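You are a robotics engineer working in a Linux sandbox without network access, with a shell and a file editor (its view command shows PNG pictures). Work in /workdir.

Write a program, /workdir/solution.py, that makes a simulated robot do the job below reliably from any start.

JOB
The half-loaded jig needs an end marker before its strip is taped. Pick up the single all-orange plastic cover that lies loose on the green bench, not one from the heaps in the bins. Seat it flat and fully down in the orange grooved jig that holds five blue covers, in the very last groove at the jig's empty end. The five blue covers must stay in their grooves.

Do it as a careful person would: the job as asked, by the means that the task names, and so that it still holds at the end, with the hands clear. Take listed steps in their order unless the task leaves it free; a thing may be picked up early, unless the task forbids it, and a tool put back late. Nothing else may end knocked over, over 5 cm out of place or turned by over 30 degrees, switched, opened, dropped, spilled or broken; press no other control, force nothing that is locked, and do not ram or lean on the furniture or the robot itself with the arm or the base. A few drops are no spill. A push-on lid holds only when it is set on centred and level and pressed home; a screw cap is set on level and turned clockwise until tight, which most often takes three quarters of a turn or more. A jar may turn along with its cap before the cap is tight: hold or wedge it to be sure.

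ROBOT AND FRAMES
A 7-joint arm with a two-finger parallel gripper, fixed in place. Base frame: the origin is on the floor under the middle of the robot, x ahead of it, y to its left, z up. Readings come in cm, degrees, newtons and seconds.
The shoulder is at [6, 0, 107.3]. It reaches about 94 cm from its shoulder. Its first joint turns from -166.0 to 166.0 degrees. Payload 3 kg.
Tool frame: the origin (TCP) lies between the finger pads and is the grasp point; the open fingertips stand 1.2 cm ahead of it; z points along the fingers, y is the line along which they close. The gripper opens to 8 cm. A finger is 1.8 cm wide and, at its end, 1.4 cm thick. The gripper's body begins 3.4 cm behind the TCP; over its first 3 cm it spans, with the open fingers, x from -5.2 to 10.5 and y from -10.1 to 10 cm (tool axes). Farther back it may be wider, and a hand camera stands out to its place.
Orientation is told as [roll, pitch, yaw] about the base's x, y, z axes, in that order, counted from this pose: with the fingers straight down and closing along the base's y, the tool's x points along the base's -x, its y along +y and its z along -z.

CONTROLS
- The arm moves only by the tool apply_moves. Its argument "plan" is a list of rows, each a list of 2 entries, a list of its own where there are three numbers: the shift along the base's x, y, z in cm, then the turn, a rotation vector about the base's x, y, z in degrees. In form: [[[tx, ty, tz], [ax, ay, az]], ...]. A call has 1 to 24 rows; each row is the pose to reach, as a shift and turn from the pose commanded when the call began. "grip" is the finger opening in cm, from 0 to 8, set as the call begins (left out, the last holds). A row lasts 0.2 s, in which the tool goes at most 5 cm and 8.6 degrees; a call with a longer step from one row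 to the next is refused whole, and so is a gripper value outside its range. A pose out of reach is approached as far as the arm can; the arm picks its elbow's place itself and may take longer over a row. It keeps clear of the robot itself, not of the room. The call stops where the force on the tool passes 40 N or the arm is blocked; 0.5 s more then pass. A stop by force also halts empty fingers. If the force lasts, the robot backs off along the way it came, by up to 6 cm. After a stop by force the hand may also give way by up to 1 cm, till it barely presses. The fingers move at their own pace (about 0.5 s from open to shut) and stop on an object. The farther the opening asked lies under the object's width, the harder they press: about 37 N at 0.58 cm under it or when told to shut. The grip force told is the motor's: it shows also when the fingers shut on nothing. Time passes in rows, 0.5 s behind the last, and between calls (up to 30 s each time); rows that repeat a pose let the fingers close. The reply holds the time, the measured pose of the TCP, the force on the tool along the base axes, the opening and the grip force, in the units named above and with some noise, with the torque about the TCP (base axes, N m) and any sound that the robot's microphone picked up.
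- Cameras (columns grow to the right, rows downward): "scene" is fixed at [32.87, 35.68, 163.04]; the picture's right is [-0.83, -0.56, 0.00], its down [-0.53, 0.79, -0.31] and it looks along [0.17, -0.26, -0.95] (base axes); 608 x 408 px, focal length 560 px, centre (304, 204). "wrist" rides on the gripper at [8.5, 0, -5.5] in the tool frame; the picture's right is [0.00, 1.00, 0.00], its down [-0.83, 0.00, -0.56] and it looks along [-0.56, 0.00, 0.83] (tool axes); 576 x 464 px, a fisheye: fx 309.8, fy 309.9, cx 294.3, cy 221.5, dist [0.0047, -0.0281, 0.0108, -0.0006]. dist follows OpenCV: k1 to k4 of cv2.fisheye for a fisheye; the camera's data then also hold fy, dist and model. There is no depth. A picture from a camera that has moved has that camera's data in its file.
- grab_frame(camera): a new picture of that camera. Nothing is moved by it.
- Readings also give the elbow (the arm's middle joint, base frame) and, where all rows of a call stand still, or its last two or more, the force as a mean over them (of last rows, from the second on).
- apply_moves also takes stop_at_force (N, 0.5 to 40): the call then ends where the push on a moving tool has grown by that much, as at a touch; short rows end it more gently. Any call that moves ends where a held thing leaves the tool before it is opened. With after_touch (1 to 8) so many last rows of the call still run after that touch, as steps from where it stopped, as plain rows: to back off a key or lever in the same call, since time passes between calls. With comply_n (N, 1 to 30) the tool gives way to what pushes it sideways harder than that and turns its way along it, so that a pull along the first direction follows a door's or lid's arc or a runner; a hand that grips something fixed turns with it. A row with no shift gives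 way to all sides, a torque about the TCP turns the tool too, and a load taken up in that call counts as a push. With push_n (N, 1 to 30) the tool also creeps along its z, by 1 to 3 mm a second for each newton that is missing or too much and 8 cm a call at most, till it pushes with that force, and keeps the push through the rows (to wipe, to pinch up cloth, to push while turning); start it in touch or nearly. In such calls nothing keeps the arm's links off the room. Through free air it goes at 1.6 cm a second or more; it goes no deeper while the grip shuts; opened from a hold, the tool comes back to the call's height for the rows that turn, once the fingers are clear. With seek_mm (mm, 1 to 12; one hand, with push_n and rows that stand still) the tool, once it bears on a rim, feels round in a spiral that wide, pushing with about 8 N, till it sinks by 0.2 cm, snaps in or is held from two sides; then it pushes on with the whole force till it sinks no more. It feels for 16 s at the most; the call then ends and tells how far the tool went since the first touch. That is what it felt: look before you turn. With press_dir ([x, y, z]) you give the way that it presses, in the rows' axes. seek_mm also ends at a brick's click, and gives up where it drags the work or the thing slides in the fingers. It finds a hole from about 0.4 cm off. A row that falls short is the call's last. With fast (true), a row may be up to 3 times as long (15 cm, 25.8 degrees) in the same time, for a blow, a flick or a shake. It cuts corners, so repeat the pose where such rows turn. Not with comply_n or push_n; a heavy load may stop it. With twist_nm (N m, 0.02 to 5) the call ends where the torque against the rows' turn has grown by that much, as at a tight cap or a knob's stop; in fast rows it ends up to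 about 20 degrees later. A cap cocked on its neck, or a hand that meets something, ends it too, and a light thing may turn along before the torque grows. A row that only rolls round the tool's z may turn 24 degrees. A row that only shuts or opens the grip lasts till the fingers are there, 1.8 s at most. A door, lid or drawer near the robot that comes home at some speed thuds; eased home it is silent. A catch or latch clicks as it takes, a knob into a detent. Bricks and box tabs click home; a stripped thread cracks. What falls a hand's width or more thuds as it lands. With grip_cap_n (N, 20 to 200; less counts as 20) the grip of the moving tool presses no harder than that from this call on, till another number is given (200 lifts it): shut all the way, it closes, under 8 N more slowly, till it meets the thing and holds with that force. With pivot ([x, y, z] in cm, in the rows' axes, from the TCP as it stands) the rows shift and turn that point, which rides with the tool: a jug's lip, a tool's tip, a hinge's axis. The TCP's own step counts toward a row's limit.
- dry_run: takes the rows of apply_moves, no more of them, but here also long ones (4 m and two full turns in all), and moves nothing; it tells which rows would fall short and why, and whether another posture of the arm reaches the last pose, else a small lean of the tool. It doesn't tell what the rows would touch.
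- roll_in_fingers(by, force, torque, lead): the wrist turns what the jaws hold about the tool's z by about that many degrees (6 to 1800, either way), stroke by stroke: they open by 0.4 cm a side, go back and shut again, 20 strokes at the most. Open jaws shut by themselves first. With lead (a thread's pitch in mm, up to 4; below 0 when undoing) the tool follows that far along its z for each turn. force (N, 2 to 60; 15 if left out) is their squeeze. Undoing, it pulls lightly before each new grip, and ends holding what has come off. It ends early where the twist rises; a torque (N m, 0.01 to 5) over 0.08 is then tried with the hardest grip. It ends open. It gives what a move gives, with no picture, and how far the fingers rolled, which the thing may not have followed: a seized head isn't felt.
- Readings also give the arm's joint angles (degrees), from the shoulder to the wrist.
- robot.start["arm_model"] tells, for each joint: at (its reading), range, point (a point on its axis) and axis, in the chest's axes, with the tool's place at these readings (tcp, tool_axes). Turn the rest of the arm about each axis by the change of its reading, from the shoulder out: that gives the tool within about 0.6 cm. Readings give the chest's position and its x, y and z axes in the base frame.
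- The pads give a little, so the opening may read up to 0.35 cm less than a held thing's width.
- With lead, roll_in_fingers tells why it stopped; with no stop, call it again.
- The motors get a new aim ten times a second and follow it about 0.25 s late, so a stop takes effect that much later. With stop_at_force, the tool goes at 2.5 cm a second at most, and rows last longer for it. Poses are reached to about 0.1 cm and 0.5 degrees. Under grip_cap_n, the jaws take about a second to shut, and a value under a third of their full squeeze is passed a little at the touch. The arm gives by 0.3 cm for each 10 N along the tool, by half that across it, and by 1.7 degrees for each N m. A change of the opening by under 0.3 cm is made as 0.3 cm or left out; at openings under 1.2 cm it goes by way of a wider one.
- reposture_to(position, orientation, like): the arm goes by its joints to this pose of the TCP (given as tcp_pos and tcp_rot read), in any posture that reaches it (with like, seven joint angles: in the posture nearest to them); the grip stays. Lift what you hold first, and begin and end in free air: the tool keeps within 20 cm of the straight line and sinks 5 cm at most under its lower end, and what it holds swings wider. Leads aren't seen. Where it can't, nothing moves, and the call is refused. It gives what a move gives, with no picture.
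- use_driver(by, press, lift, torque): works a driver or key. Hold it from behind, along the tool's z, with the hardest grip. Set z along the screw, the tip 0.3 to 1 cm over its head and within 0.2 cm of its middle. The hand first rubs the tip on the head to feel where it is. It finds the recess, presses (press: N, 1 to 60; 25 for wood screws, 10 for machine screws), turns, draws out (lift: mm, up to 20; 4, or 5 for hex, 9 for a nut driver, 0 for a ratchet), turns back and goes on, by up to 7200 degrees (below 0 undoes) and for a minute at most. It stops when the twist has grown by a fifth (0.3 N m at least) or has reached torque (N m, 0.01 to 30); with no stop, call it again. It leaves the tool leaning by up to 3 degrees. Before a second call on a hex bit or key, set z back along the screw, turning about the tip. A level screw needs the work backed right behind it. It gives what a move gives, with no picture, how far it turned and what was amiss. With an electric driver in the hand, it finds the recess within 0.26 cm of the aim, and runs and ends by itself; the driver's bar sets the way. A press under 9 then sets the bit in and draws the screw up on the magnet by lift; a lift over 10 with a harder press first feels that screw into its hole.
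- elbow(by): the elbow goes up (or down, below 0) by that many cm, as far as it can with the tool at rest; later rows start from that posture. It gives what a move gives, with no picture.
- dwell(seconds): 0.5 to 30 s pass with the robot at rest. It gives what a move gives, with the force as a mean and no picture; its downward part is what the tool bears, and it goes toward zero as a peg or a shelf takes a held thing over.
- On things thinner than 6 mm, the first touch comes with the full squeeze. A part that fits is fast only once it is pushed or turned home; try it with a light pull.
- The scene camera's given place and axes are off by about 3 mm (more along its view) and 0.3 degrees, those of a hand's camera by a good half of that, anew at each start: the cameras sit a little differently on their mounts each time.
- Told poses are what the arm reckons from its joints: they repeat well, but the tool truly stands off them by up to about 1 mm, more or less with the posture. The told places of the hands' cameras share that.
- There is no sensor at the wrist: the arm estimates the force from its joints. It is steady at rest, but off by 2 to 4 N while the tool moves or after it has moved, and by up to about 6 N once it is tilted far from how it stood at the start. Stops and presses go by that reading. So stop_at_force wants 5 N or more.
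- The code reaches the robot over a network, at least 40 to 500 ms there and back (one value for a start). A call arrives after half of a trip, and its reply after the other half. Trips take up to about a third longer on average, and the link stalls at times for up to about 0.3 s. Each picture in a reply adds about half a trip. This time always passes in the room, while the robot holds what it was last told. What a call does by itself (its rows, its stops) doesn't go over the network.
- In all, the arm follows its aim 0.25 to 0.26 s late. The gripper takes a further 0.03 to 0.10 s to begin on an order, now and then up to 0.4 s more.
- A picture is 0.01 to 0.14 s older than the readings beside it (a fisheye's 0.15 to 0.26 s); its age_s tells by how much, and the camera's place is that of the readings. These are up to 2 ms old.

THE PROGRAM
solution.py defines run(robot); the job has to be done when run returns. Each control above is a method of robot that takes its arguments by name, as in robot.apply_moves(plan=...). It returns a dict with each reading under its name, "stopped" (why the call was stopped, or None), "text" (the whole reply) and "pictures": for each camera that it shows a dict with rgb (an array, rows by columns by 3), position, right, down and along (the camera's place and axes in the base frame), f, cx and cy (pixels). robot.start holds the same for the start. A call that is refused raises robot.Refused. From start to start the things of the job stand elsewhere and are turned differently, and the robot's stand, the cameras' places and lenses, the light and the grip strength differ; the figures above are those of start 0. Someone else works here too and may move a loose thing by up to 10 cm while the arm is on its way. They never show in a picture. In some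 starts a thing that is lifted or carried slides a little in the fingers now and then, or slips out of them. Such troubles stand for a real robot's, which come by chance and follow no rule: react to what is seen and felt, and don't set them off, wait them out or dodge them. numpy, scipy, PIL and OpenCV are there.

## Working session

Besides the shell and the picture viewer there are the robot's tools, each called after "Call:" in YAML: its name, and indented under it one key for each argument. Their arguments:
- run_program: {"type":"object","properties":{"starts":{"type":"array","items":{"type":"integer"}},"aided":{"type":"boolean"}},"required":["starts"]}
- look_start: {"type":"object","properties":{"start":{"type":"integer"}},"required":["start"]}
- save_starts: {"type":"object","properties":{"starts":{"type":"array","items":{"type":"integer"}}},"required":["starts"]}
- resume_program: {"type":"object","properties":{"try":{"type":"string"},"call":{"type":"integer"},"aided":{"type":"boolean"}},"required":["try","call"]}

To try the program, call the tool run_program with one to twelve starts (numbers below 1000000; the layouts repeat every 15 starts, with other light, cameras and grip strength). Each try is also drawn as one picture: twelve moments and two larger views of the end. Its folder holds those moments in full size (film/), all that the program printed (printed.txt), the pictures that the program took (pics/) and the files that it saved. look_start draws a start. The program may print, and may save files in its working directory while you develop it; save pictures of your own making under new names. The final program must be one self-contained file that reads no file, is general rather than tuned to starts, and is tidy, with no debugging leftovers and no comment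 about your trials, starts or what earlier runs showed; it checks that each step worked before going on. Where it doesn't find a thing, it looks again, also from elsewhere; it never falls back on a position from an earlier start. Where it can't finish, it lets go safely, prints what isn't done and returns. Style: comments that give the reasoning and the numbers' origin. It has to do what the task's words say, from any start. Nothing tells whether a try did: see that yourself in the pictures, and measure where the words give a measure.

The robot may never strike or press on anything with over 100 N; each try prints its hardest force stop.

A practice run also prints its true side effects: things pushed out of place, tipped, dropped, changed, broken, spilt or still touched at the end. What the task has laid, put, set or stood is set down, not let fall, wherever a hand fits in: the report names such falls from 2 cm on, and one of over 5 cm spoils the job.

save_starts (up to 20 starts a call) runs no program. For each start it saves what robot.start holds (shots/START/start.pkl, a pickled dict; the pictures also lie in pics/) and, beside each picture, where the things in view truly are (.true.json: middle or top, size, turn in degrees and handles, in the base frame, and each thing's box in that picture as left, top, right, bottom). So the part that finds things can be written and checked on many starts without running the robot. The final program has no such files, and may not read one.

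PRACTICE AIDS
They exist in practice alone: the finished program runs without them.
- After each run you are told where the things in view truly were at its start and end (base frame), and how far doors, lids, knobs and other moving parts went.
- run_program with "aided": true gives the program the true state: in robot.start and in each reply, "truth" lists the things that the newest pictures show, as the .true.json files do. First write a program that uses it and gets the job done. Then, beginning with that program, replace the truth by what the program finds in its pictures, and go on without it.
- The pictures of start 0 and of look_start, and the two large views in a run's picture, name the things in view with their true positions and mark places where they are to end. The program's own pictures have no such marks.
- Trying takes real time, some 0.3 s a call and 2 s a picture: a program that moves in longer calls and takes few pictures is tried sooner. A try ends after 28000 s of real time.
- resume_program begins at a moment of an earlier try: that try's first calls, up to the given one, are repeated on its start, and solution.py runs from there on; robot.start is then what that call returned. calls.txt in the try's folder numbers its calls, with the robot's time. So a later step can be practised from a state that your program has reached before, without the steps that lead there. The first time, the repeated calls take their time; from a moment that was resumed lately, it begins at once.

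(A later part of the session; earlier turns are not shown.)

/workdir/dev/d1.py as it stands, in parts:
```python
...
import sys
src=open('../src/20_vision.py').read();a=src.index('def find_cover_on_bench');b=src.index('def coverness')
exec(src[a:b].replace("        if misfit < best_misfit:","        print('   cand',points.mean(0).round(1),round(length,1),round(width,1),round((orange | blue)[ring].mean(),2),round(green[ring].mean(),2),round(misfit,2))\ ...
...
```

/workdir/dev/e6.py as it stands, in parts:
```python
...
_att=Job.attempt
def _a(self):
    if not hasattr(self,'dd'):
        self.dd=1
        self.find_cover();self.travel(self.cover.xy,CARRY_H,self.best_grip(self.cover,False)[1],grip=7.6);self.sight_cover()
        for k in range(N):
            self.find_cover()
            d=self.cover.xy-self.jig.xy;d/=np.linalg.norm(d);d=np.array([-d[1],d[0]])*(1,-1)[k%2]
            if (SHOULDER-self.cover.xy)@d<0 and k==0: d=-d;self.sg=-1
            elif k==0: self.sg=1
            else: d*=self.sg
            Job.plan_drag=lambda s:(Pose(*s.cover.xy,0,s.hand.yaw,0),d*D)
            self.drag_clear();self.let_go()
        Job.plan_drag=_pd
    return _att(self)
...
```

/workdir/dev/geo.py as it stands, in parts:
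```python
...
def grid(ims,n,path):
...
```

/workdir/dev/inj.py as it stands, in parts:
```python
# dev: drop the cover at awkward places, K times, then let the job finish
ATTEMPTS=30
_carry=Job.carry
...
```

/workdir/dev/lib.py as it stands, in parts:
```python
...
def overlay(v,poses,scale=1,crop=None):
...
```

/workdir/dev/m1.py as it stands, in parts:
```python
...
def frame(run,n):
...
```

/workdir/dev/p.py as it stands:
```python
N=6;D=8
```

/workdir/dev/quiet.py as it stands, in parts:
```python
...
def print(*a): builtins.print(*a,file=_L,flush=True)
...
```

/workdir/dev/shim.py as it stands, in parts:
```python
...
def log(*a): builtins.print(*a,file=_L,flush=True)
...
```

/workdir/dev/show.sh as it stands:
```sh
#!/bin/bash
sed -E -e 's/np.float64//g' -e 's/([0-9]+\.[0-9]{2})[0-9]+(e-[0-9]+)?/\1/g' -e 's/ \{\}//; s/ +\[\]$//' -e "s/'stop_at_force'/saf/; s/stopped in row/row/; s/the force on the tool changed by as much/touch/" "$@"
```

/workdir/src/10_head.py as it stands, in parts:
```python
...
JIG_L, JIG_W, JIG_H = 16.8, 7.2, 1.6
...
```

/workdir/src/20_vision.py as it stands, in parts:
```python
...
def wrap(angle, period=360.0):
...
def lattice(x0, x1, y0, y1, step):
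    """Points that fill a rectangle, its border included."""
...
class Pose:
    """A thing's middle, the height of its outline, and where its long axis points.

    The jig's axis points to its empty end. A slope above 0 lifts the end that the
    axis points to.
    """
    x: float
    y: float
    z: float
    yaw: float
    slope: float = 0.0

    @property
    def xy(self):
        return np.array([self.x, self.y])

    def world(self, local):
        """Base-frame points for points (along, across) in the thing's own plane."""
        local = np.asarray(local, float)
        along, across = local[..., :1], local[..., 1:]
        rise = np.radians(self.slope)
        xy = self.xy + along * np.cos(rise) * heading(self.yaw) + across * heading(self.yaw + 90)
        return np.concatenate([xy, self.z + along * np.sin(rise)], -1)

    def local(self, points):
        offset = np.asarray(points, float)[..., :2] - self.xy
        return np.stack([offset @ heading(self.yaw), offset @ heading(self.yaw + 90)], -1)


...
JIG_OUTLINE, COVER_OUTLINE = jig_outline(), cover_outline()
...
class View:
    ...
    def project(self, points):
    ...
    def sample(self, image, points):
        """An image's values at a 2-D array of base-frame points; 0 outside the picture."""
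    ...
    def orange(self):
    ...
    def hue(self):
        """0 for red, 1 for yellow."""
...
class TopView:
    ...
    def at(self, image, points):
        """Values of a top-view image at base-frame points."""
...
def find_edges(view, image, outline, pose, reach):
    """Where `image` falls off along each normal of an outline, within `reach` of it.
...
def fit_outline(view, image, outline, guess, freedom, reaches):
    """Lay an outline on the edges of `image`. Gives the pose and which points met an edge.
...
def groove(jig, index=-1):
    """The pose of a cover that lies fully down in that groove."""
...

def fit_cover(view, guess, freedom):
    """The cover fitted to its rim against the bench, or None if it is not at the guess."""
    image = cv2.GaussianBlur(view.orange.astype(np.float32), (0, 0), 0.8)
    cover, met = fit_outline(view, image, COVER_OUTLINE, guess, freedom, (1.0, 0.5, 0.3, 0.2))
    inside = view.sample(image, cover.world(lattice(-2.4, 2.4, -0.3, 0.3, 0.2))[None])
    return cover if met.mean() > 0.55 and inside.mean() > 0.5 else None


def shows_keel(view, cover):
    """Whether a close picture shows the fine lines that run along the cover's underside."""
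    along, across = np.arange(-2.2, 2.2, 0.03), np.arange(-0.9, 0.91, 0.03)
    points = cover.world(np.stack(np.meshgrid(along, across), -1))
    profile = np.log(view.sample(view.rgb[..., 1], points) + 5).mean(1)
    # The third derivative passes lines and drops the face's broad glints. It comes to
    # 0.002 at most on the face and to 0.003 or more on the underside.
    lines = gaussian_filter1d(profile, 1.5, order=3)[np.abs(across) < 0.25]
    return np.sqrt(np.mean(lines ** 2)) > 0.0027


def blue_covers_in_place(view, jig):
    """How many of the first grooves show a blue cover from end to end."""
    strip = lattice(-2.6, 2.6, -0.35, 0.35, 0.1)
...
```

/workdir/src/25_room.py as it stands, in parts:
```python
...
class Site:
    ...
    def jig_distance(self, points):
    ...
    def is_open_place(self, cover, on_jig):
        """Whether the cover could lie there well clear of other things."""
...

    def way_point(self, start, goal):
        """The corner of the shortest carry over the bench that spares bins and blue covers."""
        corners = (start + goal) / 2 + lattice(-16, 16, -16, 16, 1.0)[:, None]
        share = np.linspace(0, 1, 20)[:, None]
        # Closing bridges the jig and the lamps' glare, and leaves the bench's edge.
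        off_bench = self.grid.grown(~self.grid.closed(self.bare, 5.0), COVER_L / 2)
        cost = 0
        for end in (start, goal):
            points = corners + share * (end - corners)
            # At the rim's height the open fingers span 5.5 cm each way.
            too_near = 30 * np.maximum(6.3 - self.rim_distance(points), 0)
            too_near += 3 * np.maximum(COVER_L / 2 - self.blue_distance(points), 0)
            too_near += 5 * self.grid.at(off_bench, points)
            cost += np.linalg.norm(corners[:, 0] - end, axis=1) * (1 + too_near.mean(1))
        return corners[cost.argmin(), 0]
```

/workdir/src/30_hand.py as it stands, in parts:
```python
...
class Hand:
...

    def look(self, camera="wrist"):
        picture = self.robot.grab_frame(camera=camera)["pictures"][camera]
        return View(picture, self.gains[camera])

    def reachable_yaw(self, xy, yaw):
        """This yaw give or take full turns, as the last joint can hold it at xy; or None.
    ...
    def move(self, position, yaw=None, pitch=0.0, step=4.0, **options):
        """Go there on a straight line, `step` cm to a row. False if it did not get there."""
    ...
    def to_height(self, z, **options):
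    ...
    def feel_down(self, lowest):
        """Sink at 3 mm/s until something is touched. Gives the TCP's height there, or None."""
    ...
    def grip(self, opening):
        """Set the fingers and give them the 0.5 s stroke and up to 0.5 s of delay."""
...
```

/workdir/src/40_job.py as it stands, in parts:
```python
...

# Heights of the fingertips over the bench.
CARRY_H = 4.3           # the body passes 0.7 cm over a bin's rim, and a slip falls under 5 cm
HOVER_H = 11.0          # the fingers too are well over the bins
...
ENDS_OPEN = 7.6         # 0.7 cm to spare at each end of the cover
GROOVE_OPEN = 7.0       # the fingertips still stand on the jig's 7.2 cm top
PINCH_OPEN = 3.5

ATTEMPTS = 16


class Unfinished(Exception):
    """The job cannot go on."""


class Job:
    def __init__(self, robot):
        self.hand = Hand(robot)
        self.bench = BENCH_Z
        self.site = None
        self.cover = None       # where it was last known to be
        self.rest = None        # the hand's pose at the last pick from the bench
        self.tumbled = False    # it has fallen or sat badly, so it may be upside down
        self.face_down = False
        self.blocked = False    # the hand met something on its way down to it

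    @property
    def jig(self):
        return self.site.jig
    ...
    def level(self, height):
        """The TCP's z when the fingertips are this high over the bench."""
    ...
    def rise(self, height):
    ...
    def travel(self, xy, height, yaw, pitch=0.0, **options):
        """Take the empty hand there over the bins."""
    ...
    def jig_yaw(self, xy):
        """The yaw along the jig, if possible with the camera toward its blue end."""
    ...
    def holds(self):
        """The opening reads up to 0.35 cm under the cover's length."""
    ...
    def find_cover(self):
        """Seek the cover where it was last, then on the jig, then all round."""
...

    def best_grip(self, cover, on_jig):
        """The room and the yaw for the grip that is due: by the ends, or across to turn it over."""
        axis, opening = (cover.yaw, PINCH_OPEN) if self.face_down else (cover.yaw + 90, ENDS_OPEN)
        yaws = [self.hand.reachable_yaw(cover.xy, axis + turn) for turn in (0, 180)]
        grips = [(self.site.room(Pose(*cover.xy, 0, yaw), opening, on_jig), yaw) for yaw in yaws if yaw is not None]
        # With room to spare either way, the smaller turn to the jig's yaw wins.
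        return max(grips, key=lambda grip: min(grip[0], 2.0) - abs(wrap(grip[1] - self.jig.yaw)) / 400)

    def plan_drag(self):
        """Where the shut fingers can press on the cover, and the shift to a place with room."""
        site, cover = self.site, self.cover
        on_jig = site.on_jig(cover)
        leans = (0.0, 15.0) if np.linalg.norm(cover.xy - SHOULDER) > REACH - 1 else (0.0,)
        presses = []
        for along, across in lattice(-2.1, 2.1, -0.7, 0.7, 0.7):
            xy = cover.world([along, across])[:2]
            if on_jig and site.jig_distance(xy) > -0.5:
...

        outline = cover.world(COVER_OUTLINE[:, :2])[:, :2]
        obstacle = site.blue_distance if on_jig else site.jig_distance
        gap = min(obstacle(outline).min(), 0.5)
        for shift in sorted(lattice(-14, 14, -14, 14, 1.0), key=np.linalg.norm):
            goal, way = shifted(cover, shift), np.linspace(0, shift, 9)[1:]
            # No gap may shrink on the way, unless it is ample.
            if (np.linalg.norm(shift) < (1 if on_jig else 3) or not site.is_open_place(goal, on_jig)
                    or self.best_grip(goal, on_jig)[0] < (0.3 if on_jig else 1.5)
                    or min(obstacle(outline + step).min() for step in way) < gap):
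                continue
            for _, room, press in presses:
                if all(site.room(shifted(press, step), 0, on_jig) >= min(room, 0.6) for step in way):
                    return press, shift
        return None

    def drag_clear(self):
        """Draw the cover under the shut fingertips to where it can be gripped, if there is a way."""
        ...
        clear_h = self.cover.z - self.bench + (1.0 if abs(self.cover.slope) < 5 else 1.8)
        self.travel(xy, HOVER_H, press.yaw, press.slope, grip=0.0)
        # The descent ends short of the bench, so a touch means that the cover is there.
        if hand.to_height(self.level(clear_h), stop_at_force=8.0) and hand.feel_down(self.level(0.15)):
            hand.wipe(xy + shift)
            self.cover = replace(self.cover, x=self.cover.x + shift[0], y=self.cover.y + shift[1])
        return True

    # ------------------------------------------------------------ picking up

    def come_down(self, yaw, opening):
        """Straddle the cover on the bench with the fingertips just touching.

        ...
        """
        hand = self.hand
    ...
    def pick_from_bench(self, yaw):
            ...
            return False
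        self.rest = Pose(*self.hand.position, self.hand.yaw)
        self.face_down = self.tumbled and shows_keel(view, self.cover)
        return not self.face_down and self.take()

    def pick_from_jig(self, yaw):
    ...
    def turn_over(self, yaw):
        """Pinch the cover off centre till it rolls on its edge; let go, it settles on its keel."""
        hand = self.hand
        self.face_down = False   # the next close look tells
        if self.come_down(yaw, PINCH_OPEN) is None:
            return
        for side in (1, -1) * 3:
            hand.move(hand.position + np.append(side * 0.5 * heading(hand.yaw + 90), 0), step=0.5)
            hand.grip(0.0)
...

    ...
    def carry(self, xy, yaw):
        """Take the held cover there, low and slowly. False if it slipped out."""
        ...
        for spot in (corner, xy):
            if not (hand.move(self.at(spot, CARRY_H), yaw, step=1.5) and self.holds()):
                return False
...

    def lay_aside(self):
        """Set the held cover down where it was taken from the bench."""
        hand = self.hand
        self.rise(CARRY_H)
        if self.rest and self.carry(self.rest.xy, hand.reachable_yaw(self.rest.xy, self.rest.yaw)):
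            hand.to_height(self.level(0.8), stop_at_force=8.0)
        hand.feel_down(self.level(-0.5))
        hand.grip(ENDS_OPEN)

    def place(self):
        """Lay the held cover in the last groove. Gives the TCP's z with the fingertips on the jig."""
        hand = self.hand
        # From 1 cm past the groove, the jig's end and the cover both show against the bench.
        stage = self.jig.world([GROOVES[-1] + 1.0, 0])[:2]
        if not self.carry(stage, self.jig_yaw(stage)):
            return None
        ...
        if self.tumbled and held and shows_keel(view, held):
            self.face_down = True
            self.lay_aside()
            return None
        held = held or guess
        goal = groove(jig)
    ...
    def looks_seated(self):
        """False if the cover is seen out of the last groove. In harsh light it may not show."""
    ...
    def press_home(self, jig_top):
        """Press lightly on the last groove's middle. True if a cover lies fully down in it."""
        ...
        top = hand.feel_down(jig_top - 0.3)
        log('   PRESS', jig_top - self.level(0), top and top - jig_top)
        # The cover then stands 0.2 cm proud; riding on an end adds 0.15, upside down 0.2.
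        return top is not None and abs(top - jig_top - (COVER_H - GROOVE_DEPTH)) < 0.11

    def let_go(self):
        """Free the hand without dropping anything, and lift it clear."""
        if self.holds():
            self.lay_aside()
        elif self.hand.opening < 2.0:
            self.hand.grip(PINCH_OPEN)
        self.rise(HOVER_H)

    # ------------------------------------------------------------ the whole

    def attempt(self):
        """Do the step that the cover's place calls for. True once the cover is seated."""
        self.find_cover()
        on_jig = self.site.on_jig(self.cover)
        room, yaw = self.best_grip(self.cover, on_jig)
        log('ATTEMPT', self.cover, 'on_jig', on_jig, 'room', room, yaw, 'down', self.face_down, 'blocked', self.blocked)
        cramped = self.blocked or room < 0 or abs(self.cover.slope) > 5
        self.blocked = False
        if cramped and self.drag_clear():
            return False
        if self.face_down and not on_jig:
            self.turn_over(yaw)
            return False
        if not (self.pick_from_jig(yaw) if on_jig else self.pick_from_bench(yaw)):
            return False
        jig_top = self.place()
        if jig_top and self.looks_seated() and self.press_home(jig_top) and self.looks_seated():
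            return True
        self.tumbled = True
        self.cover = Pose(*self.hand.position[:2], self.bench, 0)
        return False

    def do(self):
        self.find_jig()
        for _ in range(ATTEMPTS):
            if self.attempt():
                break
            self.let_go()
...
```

Call:
run_program:
  starts: [0]
  aided: true

```text
start 0: the program ran to its end; ended at 308 s after 163 calls; force stops 0; side effects: none; picture: runs/021_start0/film.png
truly, at the start (base frame, cm): filmless cover middle [64.4, 15.5, 76.2], turned 19.0 degrees; tenth groove of jig 2 top [47.5, 34.7, 77.3], turned 10.0 degrees; plastic cover middle [50.0, 21.6, 77.6], turned 10.0 degrees; plastic cover middle [49.8, 23.1, 77.6], turned 10.0 degrees; plastic cover middle [49.5, 24.5, 77.6], turned 10.0 degrees; plastic cover middle [49.0, 25.9, 77.6], turned 10.0 degrees; plastic cover middle [49.1, 27.5, 77.6], turned 10.0 degrees; grooved jig number 2 middle [48.7, 28.1, 76.8], turned 10.0 degrees; plastic cover middle [61.7, 38.1, 82.2], turned 142.0 degrees; plastic cover middle [64.0, 38.4, 84.2], turned -37.0 degrees; plastic cover middle [62.1, 39.0, 82.6], turned 92.0 degrees; plastic cover middle [64.5, 37.1, 81.9], turned -141.0 degrees; plastic cover middle [63.9, 39.3, 83.2], turned -111.0 degrees; plastic cover middle [66.1, 37.6, 82.9], turned -173.0 degrees; plastic cover middle [63.8, 40.0, 83.7], turned -140.0 degrees; plastic cover middle [65.8, 38.6, 82.5], turned 156.0 degrees
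truly, at the end (base frame, cm): filmless cover middle [47.6, 34.7, 77.6], turned 10.0 degrees; tenth groove of jig 2 top [47.5, 34.7, 77.3], turned 10.0 degrees; plastic cover middle [49.1, 27.5, 77.6], turned 10.0 degrees; plastic cover middle [64.0, 38.4, 84.2], turned -37.0 degrees; plastic cover middle [49.0, 25.9, 77.6], turned 10.0 degrees; plastic cover middle [61.7, 38.1, 82.2], turned 142.0 degrees; plastic cover middle [62.1, 39.0, 82.6], turned 92.0 degrees; plastic cover middle [49.5, 24.5, 77.6], turned 10.0 degrees; grooved jig number 2 middle [48.7, 28.1, 76.8], turned 10.0 degrees; plastic cover middle [58.3, 43.0, 81.9], turned 139.0 degrees; plastic cover middle [63.8, 40.0, 83.7], turned -140.0 degrees; plastic cover middle [49.8, 23.1, 77.6], turned 10.0 degrees; plastic cover middle [63.9, 39.3, 83.2], turned -111.0 degrees; plastic cover middle [50.0, 21.6, 77.6], turned 10.0 degrees; plastic cover middle [64.5, 37.1, 81.9], turned -141.0 degrees; plastic cover middle [58.6, 46.0, 82.4], turned -14.0 degrees
Done: the orange cover is seated in the last groove, the five blue ones are in theirs.
```

```bash
cd /workdir; bash dev/show.sh runs/020_start0/log.txt | sed -n '/^ATTEMPT/,/\[80\]/p' | grep -v "look scene" | cut -c1-150; grep -E "ATT|MOVED|BLOCK" runs/021_start0/log.txt | cut -c1-80
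```

```text
ATTEMPT Pose(x=(65.94), y=(13.91), z=(76.32), yaw=(-160.74), slope=0.0) on_jig False room 6.37 109.25 down False blocked False
  [41] t=80 [65.88, 13.95, 88.12] [0.2, 0.0, 108.8] F [-0.6, -0.2, -1.0] w 7.6 0.0 {'grip': 7.6}
  [42] look wrist T [65.9, 13.8, 76.3] y19 t1 z[76.0, 76.6] rel(14.5,-23.8)
   cover Pose(x=(65.96), y=(13.89), z=(76.39), yaw=(-160.26), slope=(-1.35))
  [43] t=81 [65.88, 13.95, 88.13] [0.2, 0.0, 109.3] F [-1.4, 0.0, -0.9] w 7.6 0.0
  [44] t=84 [65.97, 13.89, 81.46] [0.2, 0.0, 109.3] F [-0.3, 0.4, 0.3] w 7.6 0.1 {saf: 8.0}
  [45] look wrist T [65.9, 13.8, 76.3] y19 t1 z[76.0, 76.6] rel(14.5,-23.8)
   cover Pose(x=(65.91), y=(13.85), z=(76.38), yaw=(-159.72), slope=(1.25))
  [46] t=86 [65.97, 13.89, 81.47] [0.2, 0.0, 109.8] F [-0.4, -0.1, -0.1] w 7.6 0.1
  [47] t=88 [65.92, 13.87, 78.05] [0.2, 0.0, 109.8] F [-1.4, -0.1, -0.2] w 7.6 0.0 {saf: 8.0}
  [48] look wrist T [65.9, 13.8, 76.3] y19 t1 z[76.0, 76.6] rel(14.5,-23.8)
   cover None
MOVED
  [49] t=90 [65.88, 13.87, 88.14] [0.0, 0.0, 109.9] F [-0.5, 1.7, 0.8] w 7.6 0.0
  [50] t=91 [65.88, 13.8, 102.13] [-0.1, 0.0, 100.2] F [0.0, -0.2, 0.2] w 8.0 0.0 {'grip': 8.0}
  [51] look wrist T [65.9, 13.8, 76.3] y19 t1 z[76.0, 76.6] rel(14.5,-23.8)
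ATTEMPT Pose(x=(65.86), y=(13.88), z=(76.32), yaw=(-160.59), slope=0.0) on_jig False room 6.37 109.40 down False blocked False
  [53] t=93 [65.83, 13.9, 88.11] [0.0, -0.1, 109.1] F [-0.6, 0.1, -0.2] w 7.6 0.0 {'grip': 7.6}
  [54] look wrist T [65.9, 13.8, 76.3] y19 t1 z[76.0, 76.6] rel(14.5,-23.8)
   cover Pose(x=(65.95), y=(13.94), z=(76.38), yaw=(-160.16), slope=(-9.66))
  [55] t=94 [65.92, 13.97, 88.11] [0.1, 0.0, 109.6] F [-0.5, 0.3, -0.2] w 7.6 0.2
  [56] t=98 [65.96, 13.98, 81.45] [0.1, 0.0, 109.6] F [-0.5, 0.6, -0.6] w 7.6 0.0 {saf: 8.0}
  [57] look wrist T [65.9, 13.8, 76.3] y19 t1 z[76.0, 76.6] rel(14.5,-23.8)
   cover Pose(x=(65.93), y=(13.84), z=(76.38), yaw=(-160.28), slope=(5.24))
  [58] t=99 [65.91, 13.84, 81.46] [0.0, -0.1, 109.6] F [-0.7, 1.9, -0.6] w 7.6 0.1
  [59] t=101 [65.89, 13.87, 78.03] [0.1, 0.0, 109.6] F [0.2, 0.4, -0.4] w 7.6 0.0 {saf: 8.0}
  [60] look wrist T [65.9, 13.8, 76.3] y19 t1 z[76.0, 76.6] rel(14.5,-23.8)
   cover None
MOVED
  [61] t=103 [65.91, 13.89, 88.17] [0.0, 0.0, 109.6] F [-0.4, 0.6, -0.5] w 7.6 0.1
  [62] t=104 [65.84, 13.88, 102.17] [0.2, 0.1, 100.3] F [-0.3, 1.0, -1.1] w 8.0 0.1 {'grip': 8.0}
  [63] look wrist T [65.9, 13.8, 76.3] y19 t1 z[76.0, 76.6] rel(14.5,-23.8)
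ATTEMPT Pose(x=(65.90), y=(13.92), z=(76.32), yaw=(-160.33), slope=0.0) on_jig False room 6.37 109.66 down False blocked False
  [65] t=107 [65.87, 13.95, 88.13] [-0.1, -0.1, 109.6] F [-2.0, 0.5, -0.5] w 7.6 0.0 {'grip': 7.6}
  [66] look wrist T [65.9, 13.8, 76.3] y19 t1 z[76.0, 76.6] rel(14.5,-23.8)
   cover Pose(x=(65.93), y=(13.89), z=(76.39), yaw=(-160.43), slope=(1.57))
  [67] t=108 [65.87, 13.94, 88.15] [-0.1, -0.1, 109.5] F [-2.0, 0.5, -0.9] w 7.6 0.1
  [68] t=111 [65.9, 13.91, 81.45] [-0.1, -0.1, 109.5] F [-1.3, 0.2, -0.4] w 7.6 0.0 {saf: 8.0}
  [69] look wrist T [65.9, 13.8, 76.3] y19 t1 z[76.0, 76.6] rel(14.5,-23.8)
   cover Pose(x=(65.93), y=(13.85), z=(76.38), yaw=(-159.96), slope=(2.02))
  [70] t=112 [65.9, 13.91, 81.46] [-0.1, -0.1, 109.5] F [-1.2, 0.4, -0.5] w 7.6 0.0
  [71] t=115 [65.89, 13.9, 78.04] [-0.1, -0.1, 109.5] F [-0.3, 0.6, 0.1] w 7.6 0.1 {saf: 8.0}
  [72] look wrist T [65.9, 13.8, 76.3] y19 t1 z[76.0, 76.6] rel(14.5,-23.8)
   cover Pose(x=(65.97), y=(13.78), z=(76.43), yaw=(-160.10), slope=(8.03))
  [73] t=116 [65.93, 13.82, 78.03] [-0.1, -0.1, 109.5] F [-0.1, 0.7, -0.9] w 7.6 0.0
  [74] t=120 [65.96, 13.83, 77.35] [-0.2, 0.0, 109.5] F [-0.9, 0.2, 0.3] w 7.6 0.0 {saf: 6.0} row 18: touch
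  [75] look wrist T [65.9, 13.8, 76.3] y19 t1 z[76.0, 76.6] rel(14.5,-23.8)
   cover Pose(x=(66.12), y=(13.57), z=(76.60), yaw=(-160.09), slope=(5.18))
  [76] t=122 [65.95, 13.82, 77.36] [-0.2, 0.0, 109.6] F [-0.5, -0.2, -0.8] w 6.04 37.3 {'grip': 0.0}
  [77] t=124 [65.93, 13.84, 81.61] [0.2, 0.1, 109.6] F [0.4, 0.4, -0.8] w 6.04 36.5
  [78] t=127 [54.6, 30.77, 81.61] [0.4, 0.0, 100.7] F [-0.1, 1.4, -1.1] w 6.04 36.7
  [79] t=129 [47.3, 35.81, 81.57] [0.4, 0.0, 100.7] F [-0.1, -0.2, -0.6] w 6.04 36.8
  [80] look wrist T [47.3, 35.8, 80.7] y11 t0 z[80.4, 81.0] rel(-0.0,1.1)
ATTEMPT Pose(x=np.float64(66.58334781454826), y=np.float64(9.066020206245835), z
ATTEMPT Pose(x=np.float64(64.41737499999999), y=np.float64(13.803499999999975), 
ATTEMPT Pose(x=np.float64(62.18493670886068), y=np.float64(16.213924050632883), 
```

```bash
cd /workdir/dev; cat > g3.py <<'E'
from m1 import *
import sys
ims=[]
for a in sys.argv[1:]:
    run,n=a.split(':');v,T=frame(run,int(n));im=v.rgb.clip(0,255).astype(np.uint8)[...,::-1].copy()
    h=(v.hue.clip(0,1)*255*v.orange).astype(np.uint8)
    ims.append(np.vstack([im[100:400],np.dstack([h,h,v.orange.astype(np.uint8)*200])[100:400]]))
cv2.imwrite('o.png',np.hstack(ims))
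E
python g3.py 020_start0:45 020_start0:48 020_start0:75
```

```text
(no output)
```

View /workdir/dev/o.png

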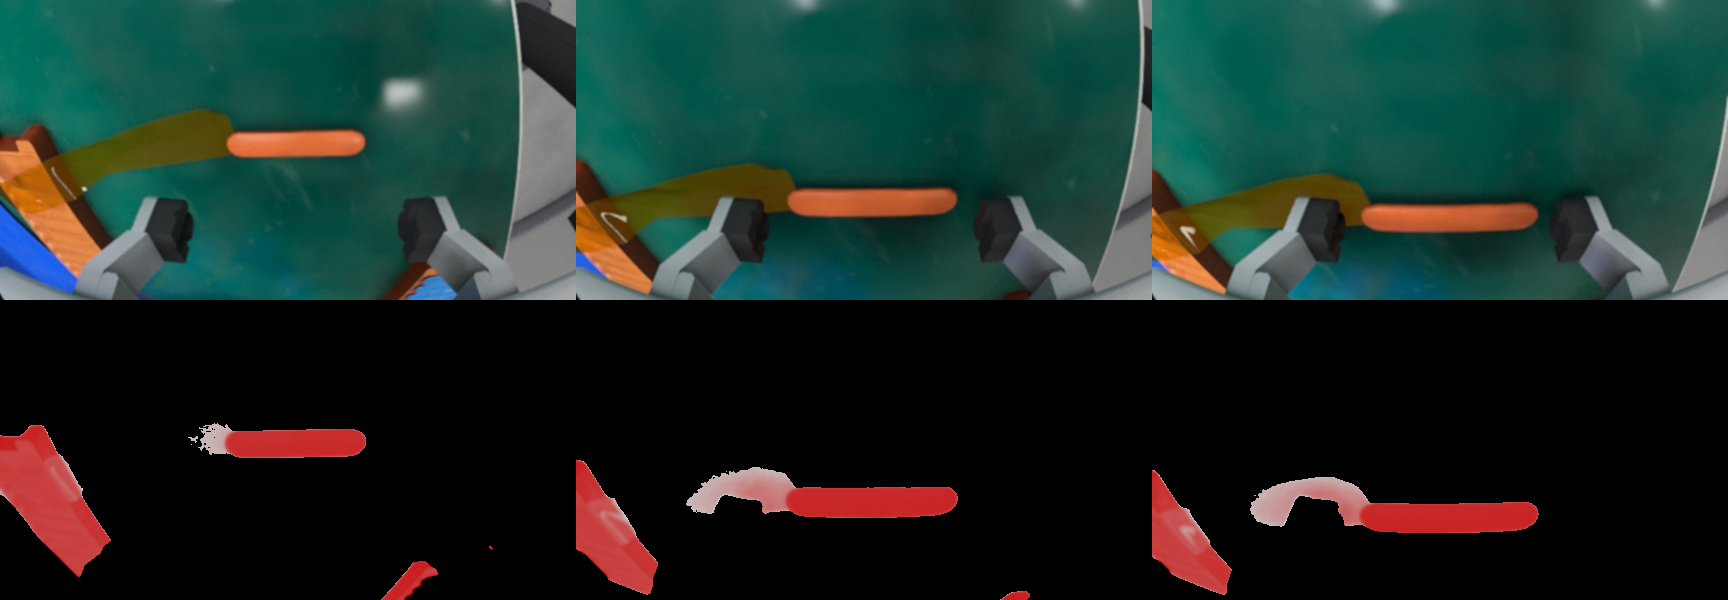

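```bash
cd /workdir; python - <<'E'
s=open('src/20_vision.py').read()
a=s.index('def fit_cover');b=s.index('def shows_keel')
s=s[:a]+'''def fit_cover(view, guess, freedom):
    """The cover fitted to its rim against the bench, or None if it is not at the guess."""
    core = lattice(-2.4, 2.4, -0.3, 0.3, 0.2)
    on_orange = view.sample(view.orange, guess.world(core)[None]) > 0.99
    if on_orange.sum() < 10:
        return None
    # In the hand's shade the amber tape passes for orange, but is yellower than the cover.
    own_hue = np.percentile(view.sample(view.hue, guess.world(core)[None])[on_orange], 75)
    image = cv2.GaussianBlur((view.orange & (view.hue < own_hue + 0.2)).astype(np.float32), (0, 0), 0.8)
    cover, met = fit_outline(view, image, COVER_OUTLINE, guess, freedom, (1.0, 0.5, 0.3, 0.2))
    return cover if met.mean() > 0.55 and view.sample(image, cover.world(core)[None]).mean() > 0.5 else None


def fit_cover_old(view, guess, freedom):
    image = cv2.GaussianBlur(view.orange.astype(np.float32), (0, 0), 0.8)
    cover, met = fit_outline(view, image, COVER_OUTLINE, guess, freedom, (1.0, 0.5, 0.3, 0.2))
    inside = view.sample(image, cover.world(lattice(-2.4, 2.4, -0.3, 0.3, 0.2))[None])
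    return cover if met.mean() > 0.55 and inside.mean() > 0.5 else None


'''+s[b:]
open('src/20_vision.py','w').write(s)
E
cd dev; cat > t6.py <<'E'
from m1 import *
from multiprocessing import Pool
def one(f):
    run=f.split('/')[-2];k=int(f[-7:-4]);v,T=frame(run,k);c=T.get('filmless cover')
    if not c or v.position[2]>96 or c['foot_top_z'][1]>76.65: return
    r=np.random.default_rng(k)
    if np.linalg.norm(v.position[:2]-c['centre'][:2])>10.5 or np.linalg.norm(v.position[:2]-c['centre'][:2])<7: return
    g=Pose(*(np.array(c['centre'][:2])+r.normal(0,.15,2)),76.38,c['yaw']+r.normal(0,1.5));t=Pose(*c['centre'],c['yaw'])
    o=[]
    for fn in (fit_cover_old,fit_cover):
        p=fn(v,g,(1,1,.05,8,1e-3));o.append([*t.local(p.xy),wrap(p.yaw-t.yaw,180)] if p else [np.nan]*3)
    return run,k,np.array(o)
R=[x for x in Pool(8).map(one,sorted(glob.glob('../runs/0[12][0-9]_start*/f[0-9]*.pkl'))) if x]
A=np.array([x[2] for x in R]);print(len(A),np.isnan(A[:,:,0]).sum(0),np.nanmean(A,0).round(3),np.nanstd(A,0).round(3))
for run,k,o in R:
    if np.isnan(o).any() or np.abs(o[0]-o[1])[:2].max()>.08: print(run,k,o.round(2).tolist())
E
nproc; time python t6.py 2>&1 | tail -50
```

```text
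2
461 [17 16] [[ 0.021 -0.014  0.043]
 [ 0.024 -0.011  0.026]] [[0.126 0.132 0.479]
 [0.123 0.133 0.503]]
010_start17 67 [[nan, nan, nan], [0.12, 0.2, -0.14]]
010_start17 70 [[-0.01, 0.16, 0.96], [0.19, 0.18, -0.06]]
011_start0 108 [[nan, nan, nan], [nan, nan, nan]]
011_start0 117 [[nan, nan, nan], [nan, nan, nan]]
011_start0 119 [[nan, nan, nan], [nan, nan, nan]]
011_start0 123 [[nan, nan, nan], [nan, nan, nan]]
011_start0 125 [[nan, nan, nan], [nan, nan, nan]]
011_start6 6 [[-0.22, 0.04, -0.32], [-0.08, 0.07, -0.1]]
011_start6 67 [[-0.17, 0.09, 0.05], [-0.07, 0.09, 0.34]]
012_start12 8 [[nan, nan, nan], [nan, nan, nan]]
012_start12 11 [[nan, nan, nan], [nan, nan, nan]]
012_start6 17 [[-0.2, 0.01, -0.08], [-0.12, 0.12, 0.17]]
014_start13 14 [[nan, nan, nan], [nan, nan, nan]]
014_start8 21 [[0.08, -0.1, -0.46], [nan, nan, nan]]
016_start27 18 [[nan, nan, nan], [nan, nan, nan]]
016_start27 151 [[nan, nan, nan], [nan, nan, nan]]
016_start5 40 [[nan, nan, nan], [nan, nan, nan]]
016_start5 64 [[nan, nan, nan], [0.01, 0.23, -0.65]]
016_start5 107 [[0.07, 0.07, -0.23], [nan, nan, nan]]
018_start0 35 [[-0.06, 0.13, 0.0], [nan, nan, nan]]
018_start0 38 [[nan, nan, nan], [nan, nan, nan]]
020_start0 48 [[nan, nan, nan], [0.01, 0.07, 2.03]]
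020_start0 60 [[nan, nan, nan], [nan, nan, nan]]
020_start0 72 [[0.09, -0.08, 0.84], [0.02, 0.06, 1.89]]
020_start0 75 [[nan, nan, nan], [0.01, 0.07, 2.01]]
real	0m49.774s
user	1m25.772s
sys	0m10.757s
```

```bash
cd /workdir/dev; cat > t7.py <<'E'
from m1 import *
import sys
ims=[]
for a in sys.argv[1:]:
    run,k=a.split(':');k=int(k);v,T=frame(run,k);c=T['filmless cover'];r=np.random.default_rng(k)
    g=Pose(*(np.array(c['centre'][:2])+r.normal(0,.15,2)),76.38,c['yaw']+r.normal(0,1.5));t=Pose(*c['centre'],c['yaw'])
    image = cv2.GaussianBlur(v.orange.astype(np.float32), (0, 0), 0.8)
    for n in (1,2,3,4):
        p,met=fit_outline(v,image,COVER_OUTLINE,g,(1,1,.05,8,1e-3),(1,.5,.3,.2)[:n]);use,off=find_edges(v,image,COVER_OUTLINE,p,.5)
        print(a,n,t.local(p.xy).round(2),round(p.z,2),round(p.yaw-t.yaw,1),met.mean(),len(use))
    print(off.round(2))
    u=v.project([*t.xy,76.4]);ims.append(overlay(v,[(p,COVER_OUTLINE)],2,(*u,220,100)))
geo.grid(ims,3,'o.png')
E
python t7.py 018_start0:35 018_start0:38 012_start12:8 016_start27:18 020_start0:60 016_start5:107
```

```text
018_start0:35 1 [-0.07  0.13] 76.35 0.4 0.6375 80
018_start0:35 2 [-0.07  0.12] 76.36 0.3 0.675 80
018_start0:35 3 [-0.07  0.12] 76.36 0.2 0.675 80
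018_start0:35 4 [-0.06  0.13] 76.41 0.0 0.5875 80
[0.26 0.26 0.26 0.28 0.28 0.28 0.26 0.3  0.3  0.3  0.3  0.3  0.3  0.3
 0.3  0.3  0.3  0.3  0.28 0.28 0.28 0.26 0.3  0.3  0.24 0.22 0.16 0.12
 0.1  0.06 0.04 0.02 0.02 0.   0.   0.   0.02 0.02 0.02 0.02 0.04 0.1
 0.08 0.06 0.06 0.06 0.1  0.1  0.1  0.08 0.08 0.08 0.08 0.08 0.08 0.1
 0.04 0.04 0.04 0.06 0.06 0.08 0.08 0.04 0.06 0.18 0.12 0.08 0.06 0.04
 0.02 0.02 0.   0.   0.   0.   0.02 0.02 0.04 0.04]
018_start0:38 1 [-0.06  0.1 ] 76.34 -0.1 0.55 80
018_start0:38 2 [-0.03  0.1 ] 76.35 0.0 0.7125 80
018_start0:38 3 [-0.04  0.09] 76.35 0.2 0.7 80
018_start0:38 4 [-0.04 -0.  ] 76.37 -0.1 0.5375 80
[ 0.12  0.14  0.16  0.14  0.12  0.14  0.14  0.16  0.1   0.12  0.12  0.12
  0.12  0.12  0.12  0.12  0.12  0.12  0.1   0.1   0.1   0.08  0.08  0.06
  0.06  0.08  0.04  0.04  0.02  0.02  0.    0.    0.02  0.04  0.06  0.1
  0.12  0.14  0.18  0.2   0.24  0.24  0.22  0.26  0.26  0.24  0.22  0.22
  0.28  0.26  0.26  0.26  0.26  0.26  0.26  0.26  0.26  0.26  0.26  0.22
  0.24  0.24  0.26  0.28  0.22  0.06  0.04  0.    0.    0.   -0.02  0.
  0.02  0.04  0.08  0.1   0.14  0.16  0.18  0.22]
012_start12:8 1 [-0.05 -0.16] 76.52 -0.7 0.9625 80
012_start12:8 2 [-0.05 -0.16] 76.52 -0.6 0.9875 80
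012_start12:8 3 [-0.05 -0.15] 76.53 -0.7 1.0 80
012_start12:8 4 [-0.07 -0.06] 76.51 -0.3 0.4625 80
[0.26 0.32 0.3  0.3  0.28 0.28 0.34 0.34 0.32 0.32 0.32 0.32 0.32 0.32
 0.34 0.34 0.34 0.36 0.34 0.3  0.32 0.34 0.34 0.36 0.32 0.28 0.26 0.26
 0.2  0.18 0.14 0.12 0.08 0.06 0.04 0.02 0.02 0.02 0.04 0.04 0.06 0.06
 0.08 0.08 0.04 0.04 0.04 0.04 0.04 0.04 0.04 0.04 0.04 0.04 0.04 0.04
 0.04 0.08 0.06 0.06 0.06 0.04 0.08 0.08 0.06 0.34 0.34 0.28 0.28 0.22
 0.18 0.14 0.08 0.06 0.04 0.04 0.04 0.04 0.04 0.04]
016_start27:18 1 [-0.02 -0.01] 76.48 -0.0 0.975 80
016_start27:18 2 [-0.01 -0.02] 76.48 -0.2 0.9375 80
016_start27:18 3 [-0.01 -0.01] 76.49 -0.2 0.925 80
016_start27:18 4 [-0.02  0.06] 76.47 0.1 0.45 80
[0.26 0.3  0.28 0.26 0.26 0.3  0.3  0.28 0.28 0.28 0.26 0.26 0.26 0.26
 0.26 0.28 0.28 0.28 0.3  0.3  0.32 0.34 0.28 0.3  0.32 0.28 0.28 0.22
 0.2  0.16 0.14 0.1  0.06 0.04 0.04 0.04 0.02 0.04 0.04 0.04 0.08 0.08
 0.1  0.12 0.08 0.08 0.08 0.1  0.1  0.1  0.1  0.12 0.12 0.12 0.06 0.06
 0.08 0.1  0.08 0.08 0.08 0.06 0.1  0.08 0.08 0.3  0.3  0.28 0.24 0.2
 0.16 0.1  0.06 0.04 0.04 0.04 0.02 0.04 0.04 0.04]
020_start0:60 1 [ 0.1  -0.11] 76.45 0.6 0.6375 69
020_start0:60 2 [ 0.09 -0.12] 76.46 0.8 0.6625 69
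020_start0:60 3 [ 0.09 -0.11] 76.46 0.9 0.7 69
020_start0:60 4 [ 0.06 -0.16] 76.44 0.6 0.45 69
[0.08 0.08 0.04 0.06 0.06 0.06 0.08 0.04 0.04 0.04 0.08 0.1  0.1  0.1
 0.1  0.08 0.06 0.04 0.04 0.08 0.06 0.06 0.06 0.04 0.   0.06 0.06 0.04
 0.02 0.02 0.02 0.02 0.02 0.06 0.08 0.1  0.16 0.16 0.16 0.2  0.2  0.24
 0.22 0.24 0.26 0.26 0.24 0.24 0.3  0.3  0.28 0.28 0.28 0.28 0.28 0.28
 0.3  0.3  0.3  0.26 0.26 0.26 0.28 0.3  0.26 0.36 0.18 0.16 0.22]
016_start5:107 1 [0.06 0.04] 76.41 -0.6 0.6625 80
016_start5:107 2 [0.07 0.09] 76.42 -0.2 0.675 80
016_start5:107 3 [0.07 0.09] 76.42 -0.1 0.6625 80
016_start5:107 4 [0.07 0.07] 76.48 -0.2 0.5625 80
[0.08 0.06 0.06 0.04 0.06 0.06 0.08 0.06 0.06 0.06 0.06 0.04 0.04 0.06
 0.06 0.06 0.08 0.08 0.06 0.04 0.04 0.06 0.08 0.04 0.06 0.1  0.08 0.06
 0.04 0.02 0.02 0.02 0.02 0.04 0.04 0.06 0.08 0.1  0.14 0.2  0.28 0.28
 0.3  0.32 0.32 0.28 0.28 0.28 0.3  0.3  0.3  0.34 0.34 0.34 0.34 0.34
 0.34 0.32 0.32 0.36 0.36 0.34 0.32 0.32 0.3  0.06 0.06 0.06 0.06 0.04
 0.02 0.02 0.02 0.04 0.04 0.06 0.1  0.14 0.18 0.24]
```

View /workdir/dev/o.png

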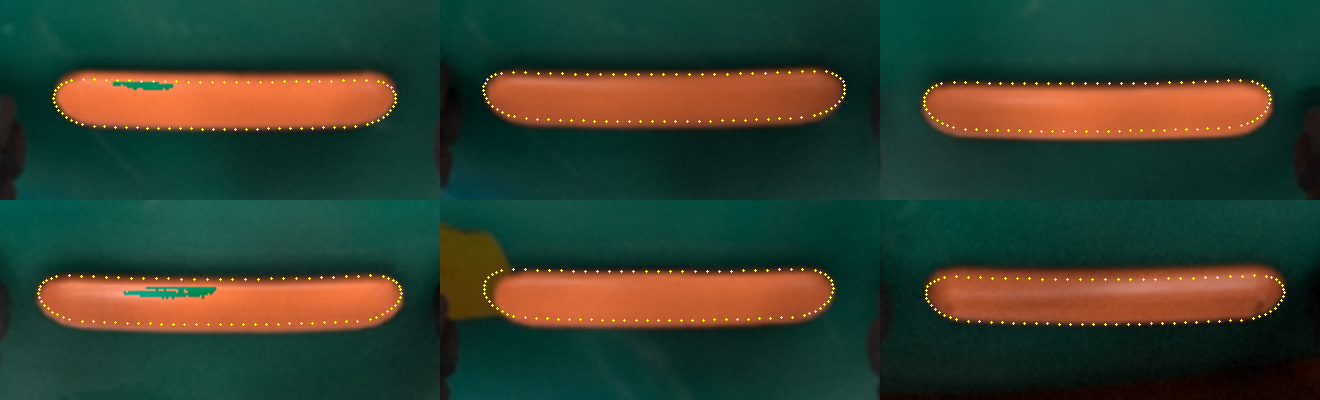

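```bash
cd /workdir; python - <<'E'
s=open('src/20_vision.py').read()
s=s.replace('''    cover, met = fit_outline(view, image, COVER_OUTLINE, guess, freedom, (1.0, 0.5, 0.3, 0.2))
    return cover if met.mean() > 0.55 and view''','''    # Seen aslant, its thickness makes it about 0.25 cm wider than its rim.
    outline = COVER_OUTLINE + COVER_OUTLINE[:, 3:] * [0, 0.125, 0, 0]
    cover, met = fit_outline(view, image, outline, guess, freedom, (1.0, 0.5, 0.3, 0.25))
    return cover if met.mean() > 0.55 and view''')
open('src/20_vision.py','w').write(s)
E
cd dev; sed -i 's/Pool(8)/Pool(2)/; s/\[:2\].max()>.08/[:2].max()>.14/' t6.py; python t6.py 2>&1 | tail -50
```

```text
461 [17  6] [[ 0.021 -0.014  0.043]
 [ 0.028 -0.011 -0.018]] [[0.126 0.132 0.479]
 [0.125 0.13  0.456]]
010_start0 72 [[-0.21, 0.09, 0.13], [nan, nan, nan]]
010_start0 108 [[-0.16, 0.14, -0.39], [nan, nan, nan]]
010_start17 67 [[nan, nan, nan], [0.19, 0.18, -0.42]]
010_start17 70 [[-0.01, 0.16, 0.96], [0.21, 0.18, -0.02]]
011_start0 108 [[nan, nan, nan], [-0.06, 0.01, 0.79]]
011_start0 117 [[nan, nan, nan], [nan, nan, nan]]
011_start0 119 [[nan, nan, nan], [nan, nan, nan]]
011_start0 123 [[nan, nan, nan], [nan, nan, nan]]
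011_start0 125 [[nan, nan, nan], [nan, nan, nan]]
012_start12 8 [[nan, nan, nan], [-0.05, -0.12, -0.51]]
012_start12 11 [[nan, nan, nan], [-0.08, -0.11, -0.65]]
012_start24 8 [[-0.11, -0.52, -0.62], [0.05, -0.28, -0.82]]
012_start24 11 [[0.25, -0.59, -1.05], [0.05, -0.29, -0.91]]
014_start13 14 [[nan, nan, nan], [0.03, 0.08, 0.01]]
016_start27 18 [[nan, nan, nan], [-0.01, 0.02, -0.17]]
016_start27 151 [[nan, nan, nan], [-0.01, 0.01, -0.35]]
016_start5 40 [[nan, nan, nan], [-0.07, -0.1, -0.41]]
016_start5 64 [[nan, nan, nan], [0.02, 0.13, -1.05]]
018_start0 38 [[nan, nan, nan], [-0.04, 0.08, 0.36]]
020_start0 48 [[nan, nan, nan], [0.01, 0.06, 1.44]]
020_start0 60 [[nan, nan, nan], [0.01, 0.05, 1.42]]
020_start0 72 [[0.09, -0.08, 0.84], [0.02, 0.08, 1.35]]
020_start0 75 [[nan, nan, nan], [0.01, 0.05, 1.45]]
```

```bash
cd /workdir; python - <<'E'
s=open('src/20_vision.py').read()
a=s.index('def fit_cover_old');b=s.index('def shows_keel')
s=s[:a]+s[b:]
open('src/20_vision.py','w').write(s)

s=open('src/30_hand.py').read()
s=s.replace('''    def look(self''','''    @property
    def gripping(self):
        """The motor's force shows also when shut on nothing; the cover is 0.5 cm at its thinnest."""
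        return self.state["gripper_force"] > 5 and self.opening > 0.2

    def look(self''')
open('src/30_hand.py','w').write(s)

s=open('src/25_room.py').read()
s=s.replace('''    def way_point(self''','''    def open_place(self, near, yaw):
        """The nearest spot on the bench with room for a grip along or across this yaw; or None."""
        for shift in sorted(lattice(-30, 30, -30, 30, 2.0), key=np.linalg.norm):
            poses = [Pose(*(near + shift), 0, yaw + turn) for turn in (0, 90)]
            if all(self.is_open_place(pose, False) and self.room(pose, ENDS_OPEN, False) > 2.0 for pose in poses):
                return near + shift
        return None

    def way_point(self''')
open('src/25_room.py','w').write(s)

s=open('src/40_job.py').read()
a=s.index('# Heights of the fingertips');b=s.index('class Unfinished')
consts=s[a:b];s=s[:a]+s[b:]
consts=consts.replace('ATTEMPTS = 16','ATTEMPTS = 24').replace('PINCH_OPEN = 3.5','PINCH_OPEN = 4.0        # across it, with 1.3 cm to spare for a cover that is hard to see')
h=open('src/10_head.py').read().rstrip('\n')+'\n\n'+consts
open('src/10_head.py','w').write(h)

s=s.replace('''        self.rest = None        # the hand's pose at the last pick from the bench
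''','')
s=s.replace('''        self.blocked = False    # the hand met something on its way down to it
''','''        self.blocked = False    # the hand met something on its way down to it
        self.felt = False       # a press has just told where it is
        self.clearings = 0      # tries in a row to get it out of a tight spot
''')
a=s.index('    def best_grip');b=s.index('    def plan_drag')
s=s[:a]+'''    def best_grip(self, cover, on_jig, across):
        """The room and the yaw for a grip across the cover, or else by its ends."""
        axis, opening = (cover.yaw, PINCH_OPEN) if across else (cover.yaw + 90, ENDS_OPEN)
        yaws = [self.hand.reachable_yaw(cover.xy, axis + turn) for turn in (0, 180)]
        grips = [(self.site.room(Pose(*cover.xy, 0, yaw), opening, on_jig), yaw) for yaw in yaws if yaw is not None]
        # With room to spare either way, the smaller turn to the jig's yaw wins.
        return max(grips, key=lambda grip: min(grip[0], 2.0) - abs(wrap(grip[1] - self.jig.yaw)) / 400)

'''+s[b:]
s=s.replace('''or self.best_grip(goal, on_jig)[0] < (0.3 if on_jig else 1.5)''','''or self.best_grip(goal, on_jig, self.face_down and not on_jig)[0] < (0.3 if on_jig else 2.0)''')
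a=s.index('    # ------------------------------------------------------------ picking up')
s=s[:a]+'''    def lift_clear(self):
        """Pinch the cover across its middle and lay it aside, if there is room. It may roll."""
        hand, cover = self.hand, self.cover
        # For a cover that is on the jig or leans on it, the fingertips may land on the jig.
        raised = self.site.on_jig(cover) or self.site.jig_distance(cover.world([[-3, 0], [3, 0]])).min() < 0.3
        room, yaw = self.best_grip(cover, raised, across=True)
        log('   LIFT', raised, room, yaw)
        if room < -0.5:
            return False
        self.travel(cover.xy, HOVER_H, yaw, grip=PINCH_OPEN)
        if hand.to_height(self.level(JIG_H + 1.0), stop_at_force=8.0) and hand.feel_down(self.level(-0.5)):
            hand.to_height(hand.position[2] + 0.1)   # so that the fingers do not draw the jig along
            hand.grip(0.0)
            self.tumbled = True
        return True

    def make_room(self):
        """Get the cover out of a tight spot. False if there is no way."""
        # A drag keeps it face up, but needs it flat on the bench. What fails is not repeated at once.
        flat = abs(self.cover.slope) < 5 and not self.site.on_jig(self.cover)
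        self.clearings += 1
        if flat == (self.clearings % 3 != 0):
            return self.drag_clear() or self.lift_clear()
        return self.lift_clear() or self.drag_clear()

'''+s[a:]
s=s.replace('''        self.rest = Pose(*self.hand.position, self.hand.yaw)
''','')
s=s.replace('''        self.face_down = False   # the next close look tells
        if self.come_down(yaw, PINCH_OPEN) is None:
            return
''','''        if self.come_down(yaw, PINCH_OPEN) is None:
            return
        self.face_down = False   # the next close look or press tells
''')
s=s.replace('''            if not (hand.move(self.at(spot, CARRY_H), yaw, step=1.5) and self.holds()):''','''            if not (hand.move(self.at(spot, CARRY_H), yaw, step=1.5) and hand.gripping):''')
a=s.index('    def lay_aside');b=s.index('    def place')
s=s[:a]+'''    def lay_aside(self):
        """Set the held cover down on the nearest open stretch of the bench."""
        hand = self.hand
        self.rise(CARRY_H)
        spot = self.site.open_place(hand.position[:2], hand.yaw)
        log('   ASIDE', spot, hand.opening)
        if spot is not None and self.carry(spot, hand.yaw):
            hand.to_height(self.level(0.8), stop_at_force=8.0)
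        if hand.gripping:
            hand.feel_down(self.level(-0.5))
            hand.grip(ENDS_OPEN)
        self.cover = Pose(*hand.position[:2], self.bench, hand.yaw + 90)

'''+s[b:]
s=s.replace('''        if not self.carry(stage, self.jig_yaw(stage)):''','''        if not (self.carry(stage, self.jig_yaw(stage)) and self.holds()):''')
s=s.replace('''            self.face_down = True
            self.lay_aside()
            return None
''','''            self.face_down = True
            return None
''')
a=s.index('        log(\'   PRESS\'');b=s.index('    # ------------------------------------------------------------ the whole')
s=s[:a]+'''        log('   PRESS', jig_top - self.level(0), top and top - jig_top)
        # Fully down, the cover stands 0.2 cm proud; riding on an end 0.35, upside down 0.45.
        proud = 0.0 if top is None else top - jig_top
        self.felt, self.face_down = 0.31 <= proud < 0.65, 0.4 < proud < 0.65
        return 0.09 < proud < 0.31

    def let_go(self):
        """Free the hand without dropping anything, and lift it clear."""
        if self.hand.gripping:
            self.lay_aside()
        self.rise(HOVER_H)

'''+s[b:]
a=s.index('    def attempt');b=s.index('    def do(')
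s=s[:a]+'''    def attempt(self):
        """Do the step that the cover's place calls for. True once the cover is seated."""
        if not self.felt:
            self.find_cover()
        on_jig = self.site.on_jig(self.cover)
        turning = self.face_down and not on_jig
        room, yaw = self.best_grip(self.cover, on_jig, across=turning)
        log('ATTEMPT', self.cover, 'on_jig', on_jig, 'room', room, yaw, 'down', self.face_down, 'blocked', self.blocked)
        # The bin stands close by the grooves: there the map's doubt goes to the hand, which feels its way.
        cramped = self.blocked or room < (-1.0 if on_jig else 0.0) or abs(self.cover.slope) > 5
        self.blocked = self.felt = False
        if cramped and self.make_room():
            return False
        if turning:
            self.turn_over(yaw)
            return False
        if not (self.pick_from_jig(yaw) if on_jig else self.pick_from_bench(yaw)) or self.face_down:
            return False
        self.clearings = 0
        jig_top = self.place()
        if jig_top and self.looks_seated() and self.press_home(jig_top) and self.looks_seated():
            return True
        self.tumbled = True
        self.cover = groove(self.jig) if self.felt else Pose(*self.hand.position[:2], self.bench, 0)
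        return False

'''+s[b:]
open('src/40_job.py','w').write(s)
E
grep -n "rest\b" src/*.py; sed -i 's/self.best_grip(self.cover,False)/self.best_grip(self.cover,False,False)/' dev/e6.py
echo "SEED=0;K=3;ALONG=(6.5,10.5);ACROSS=(-5,1);TURN=90" > dev/p.py; sed -i 's/ATTEMPTS=30/ATTEMPTS=36/' dev/inj.py; bash dev/mk.sh dev/p.py dev/inj.py
```

```text
src/25_room.py:77:        """The nearest spot on the bench with room for a grip along or across this yaw; or None."""
src/30_hand.py:45:        nearest = self.yaw + wrap(yaw - self.yaw)
src/30_hand.py:46:        for option in (nearest, nearest - 360, nearest + 360):
src/30_hand.py:59:        poses.append(goal)   # a row at rest, so that a picture taken next is sharp and current
src/40_job.py:313:        """Set the held cover down on the nearest open stretch of the bench."""
ok
```

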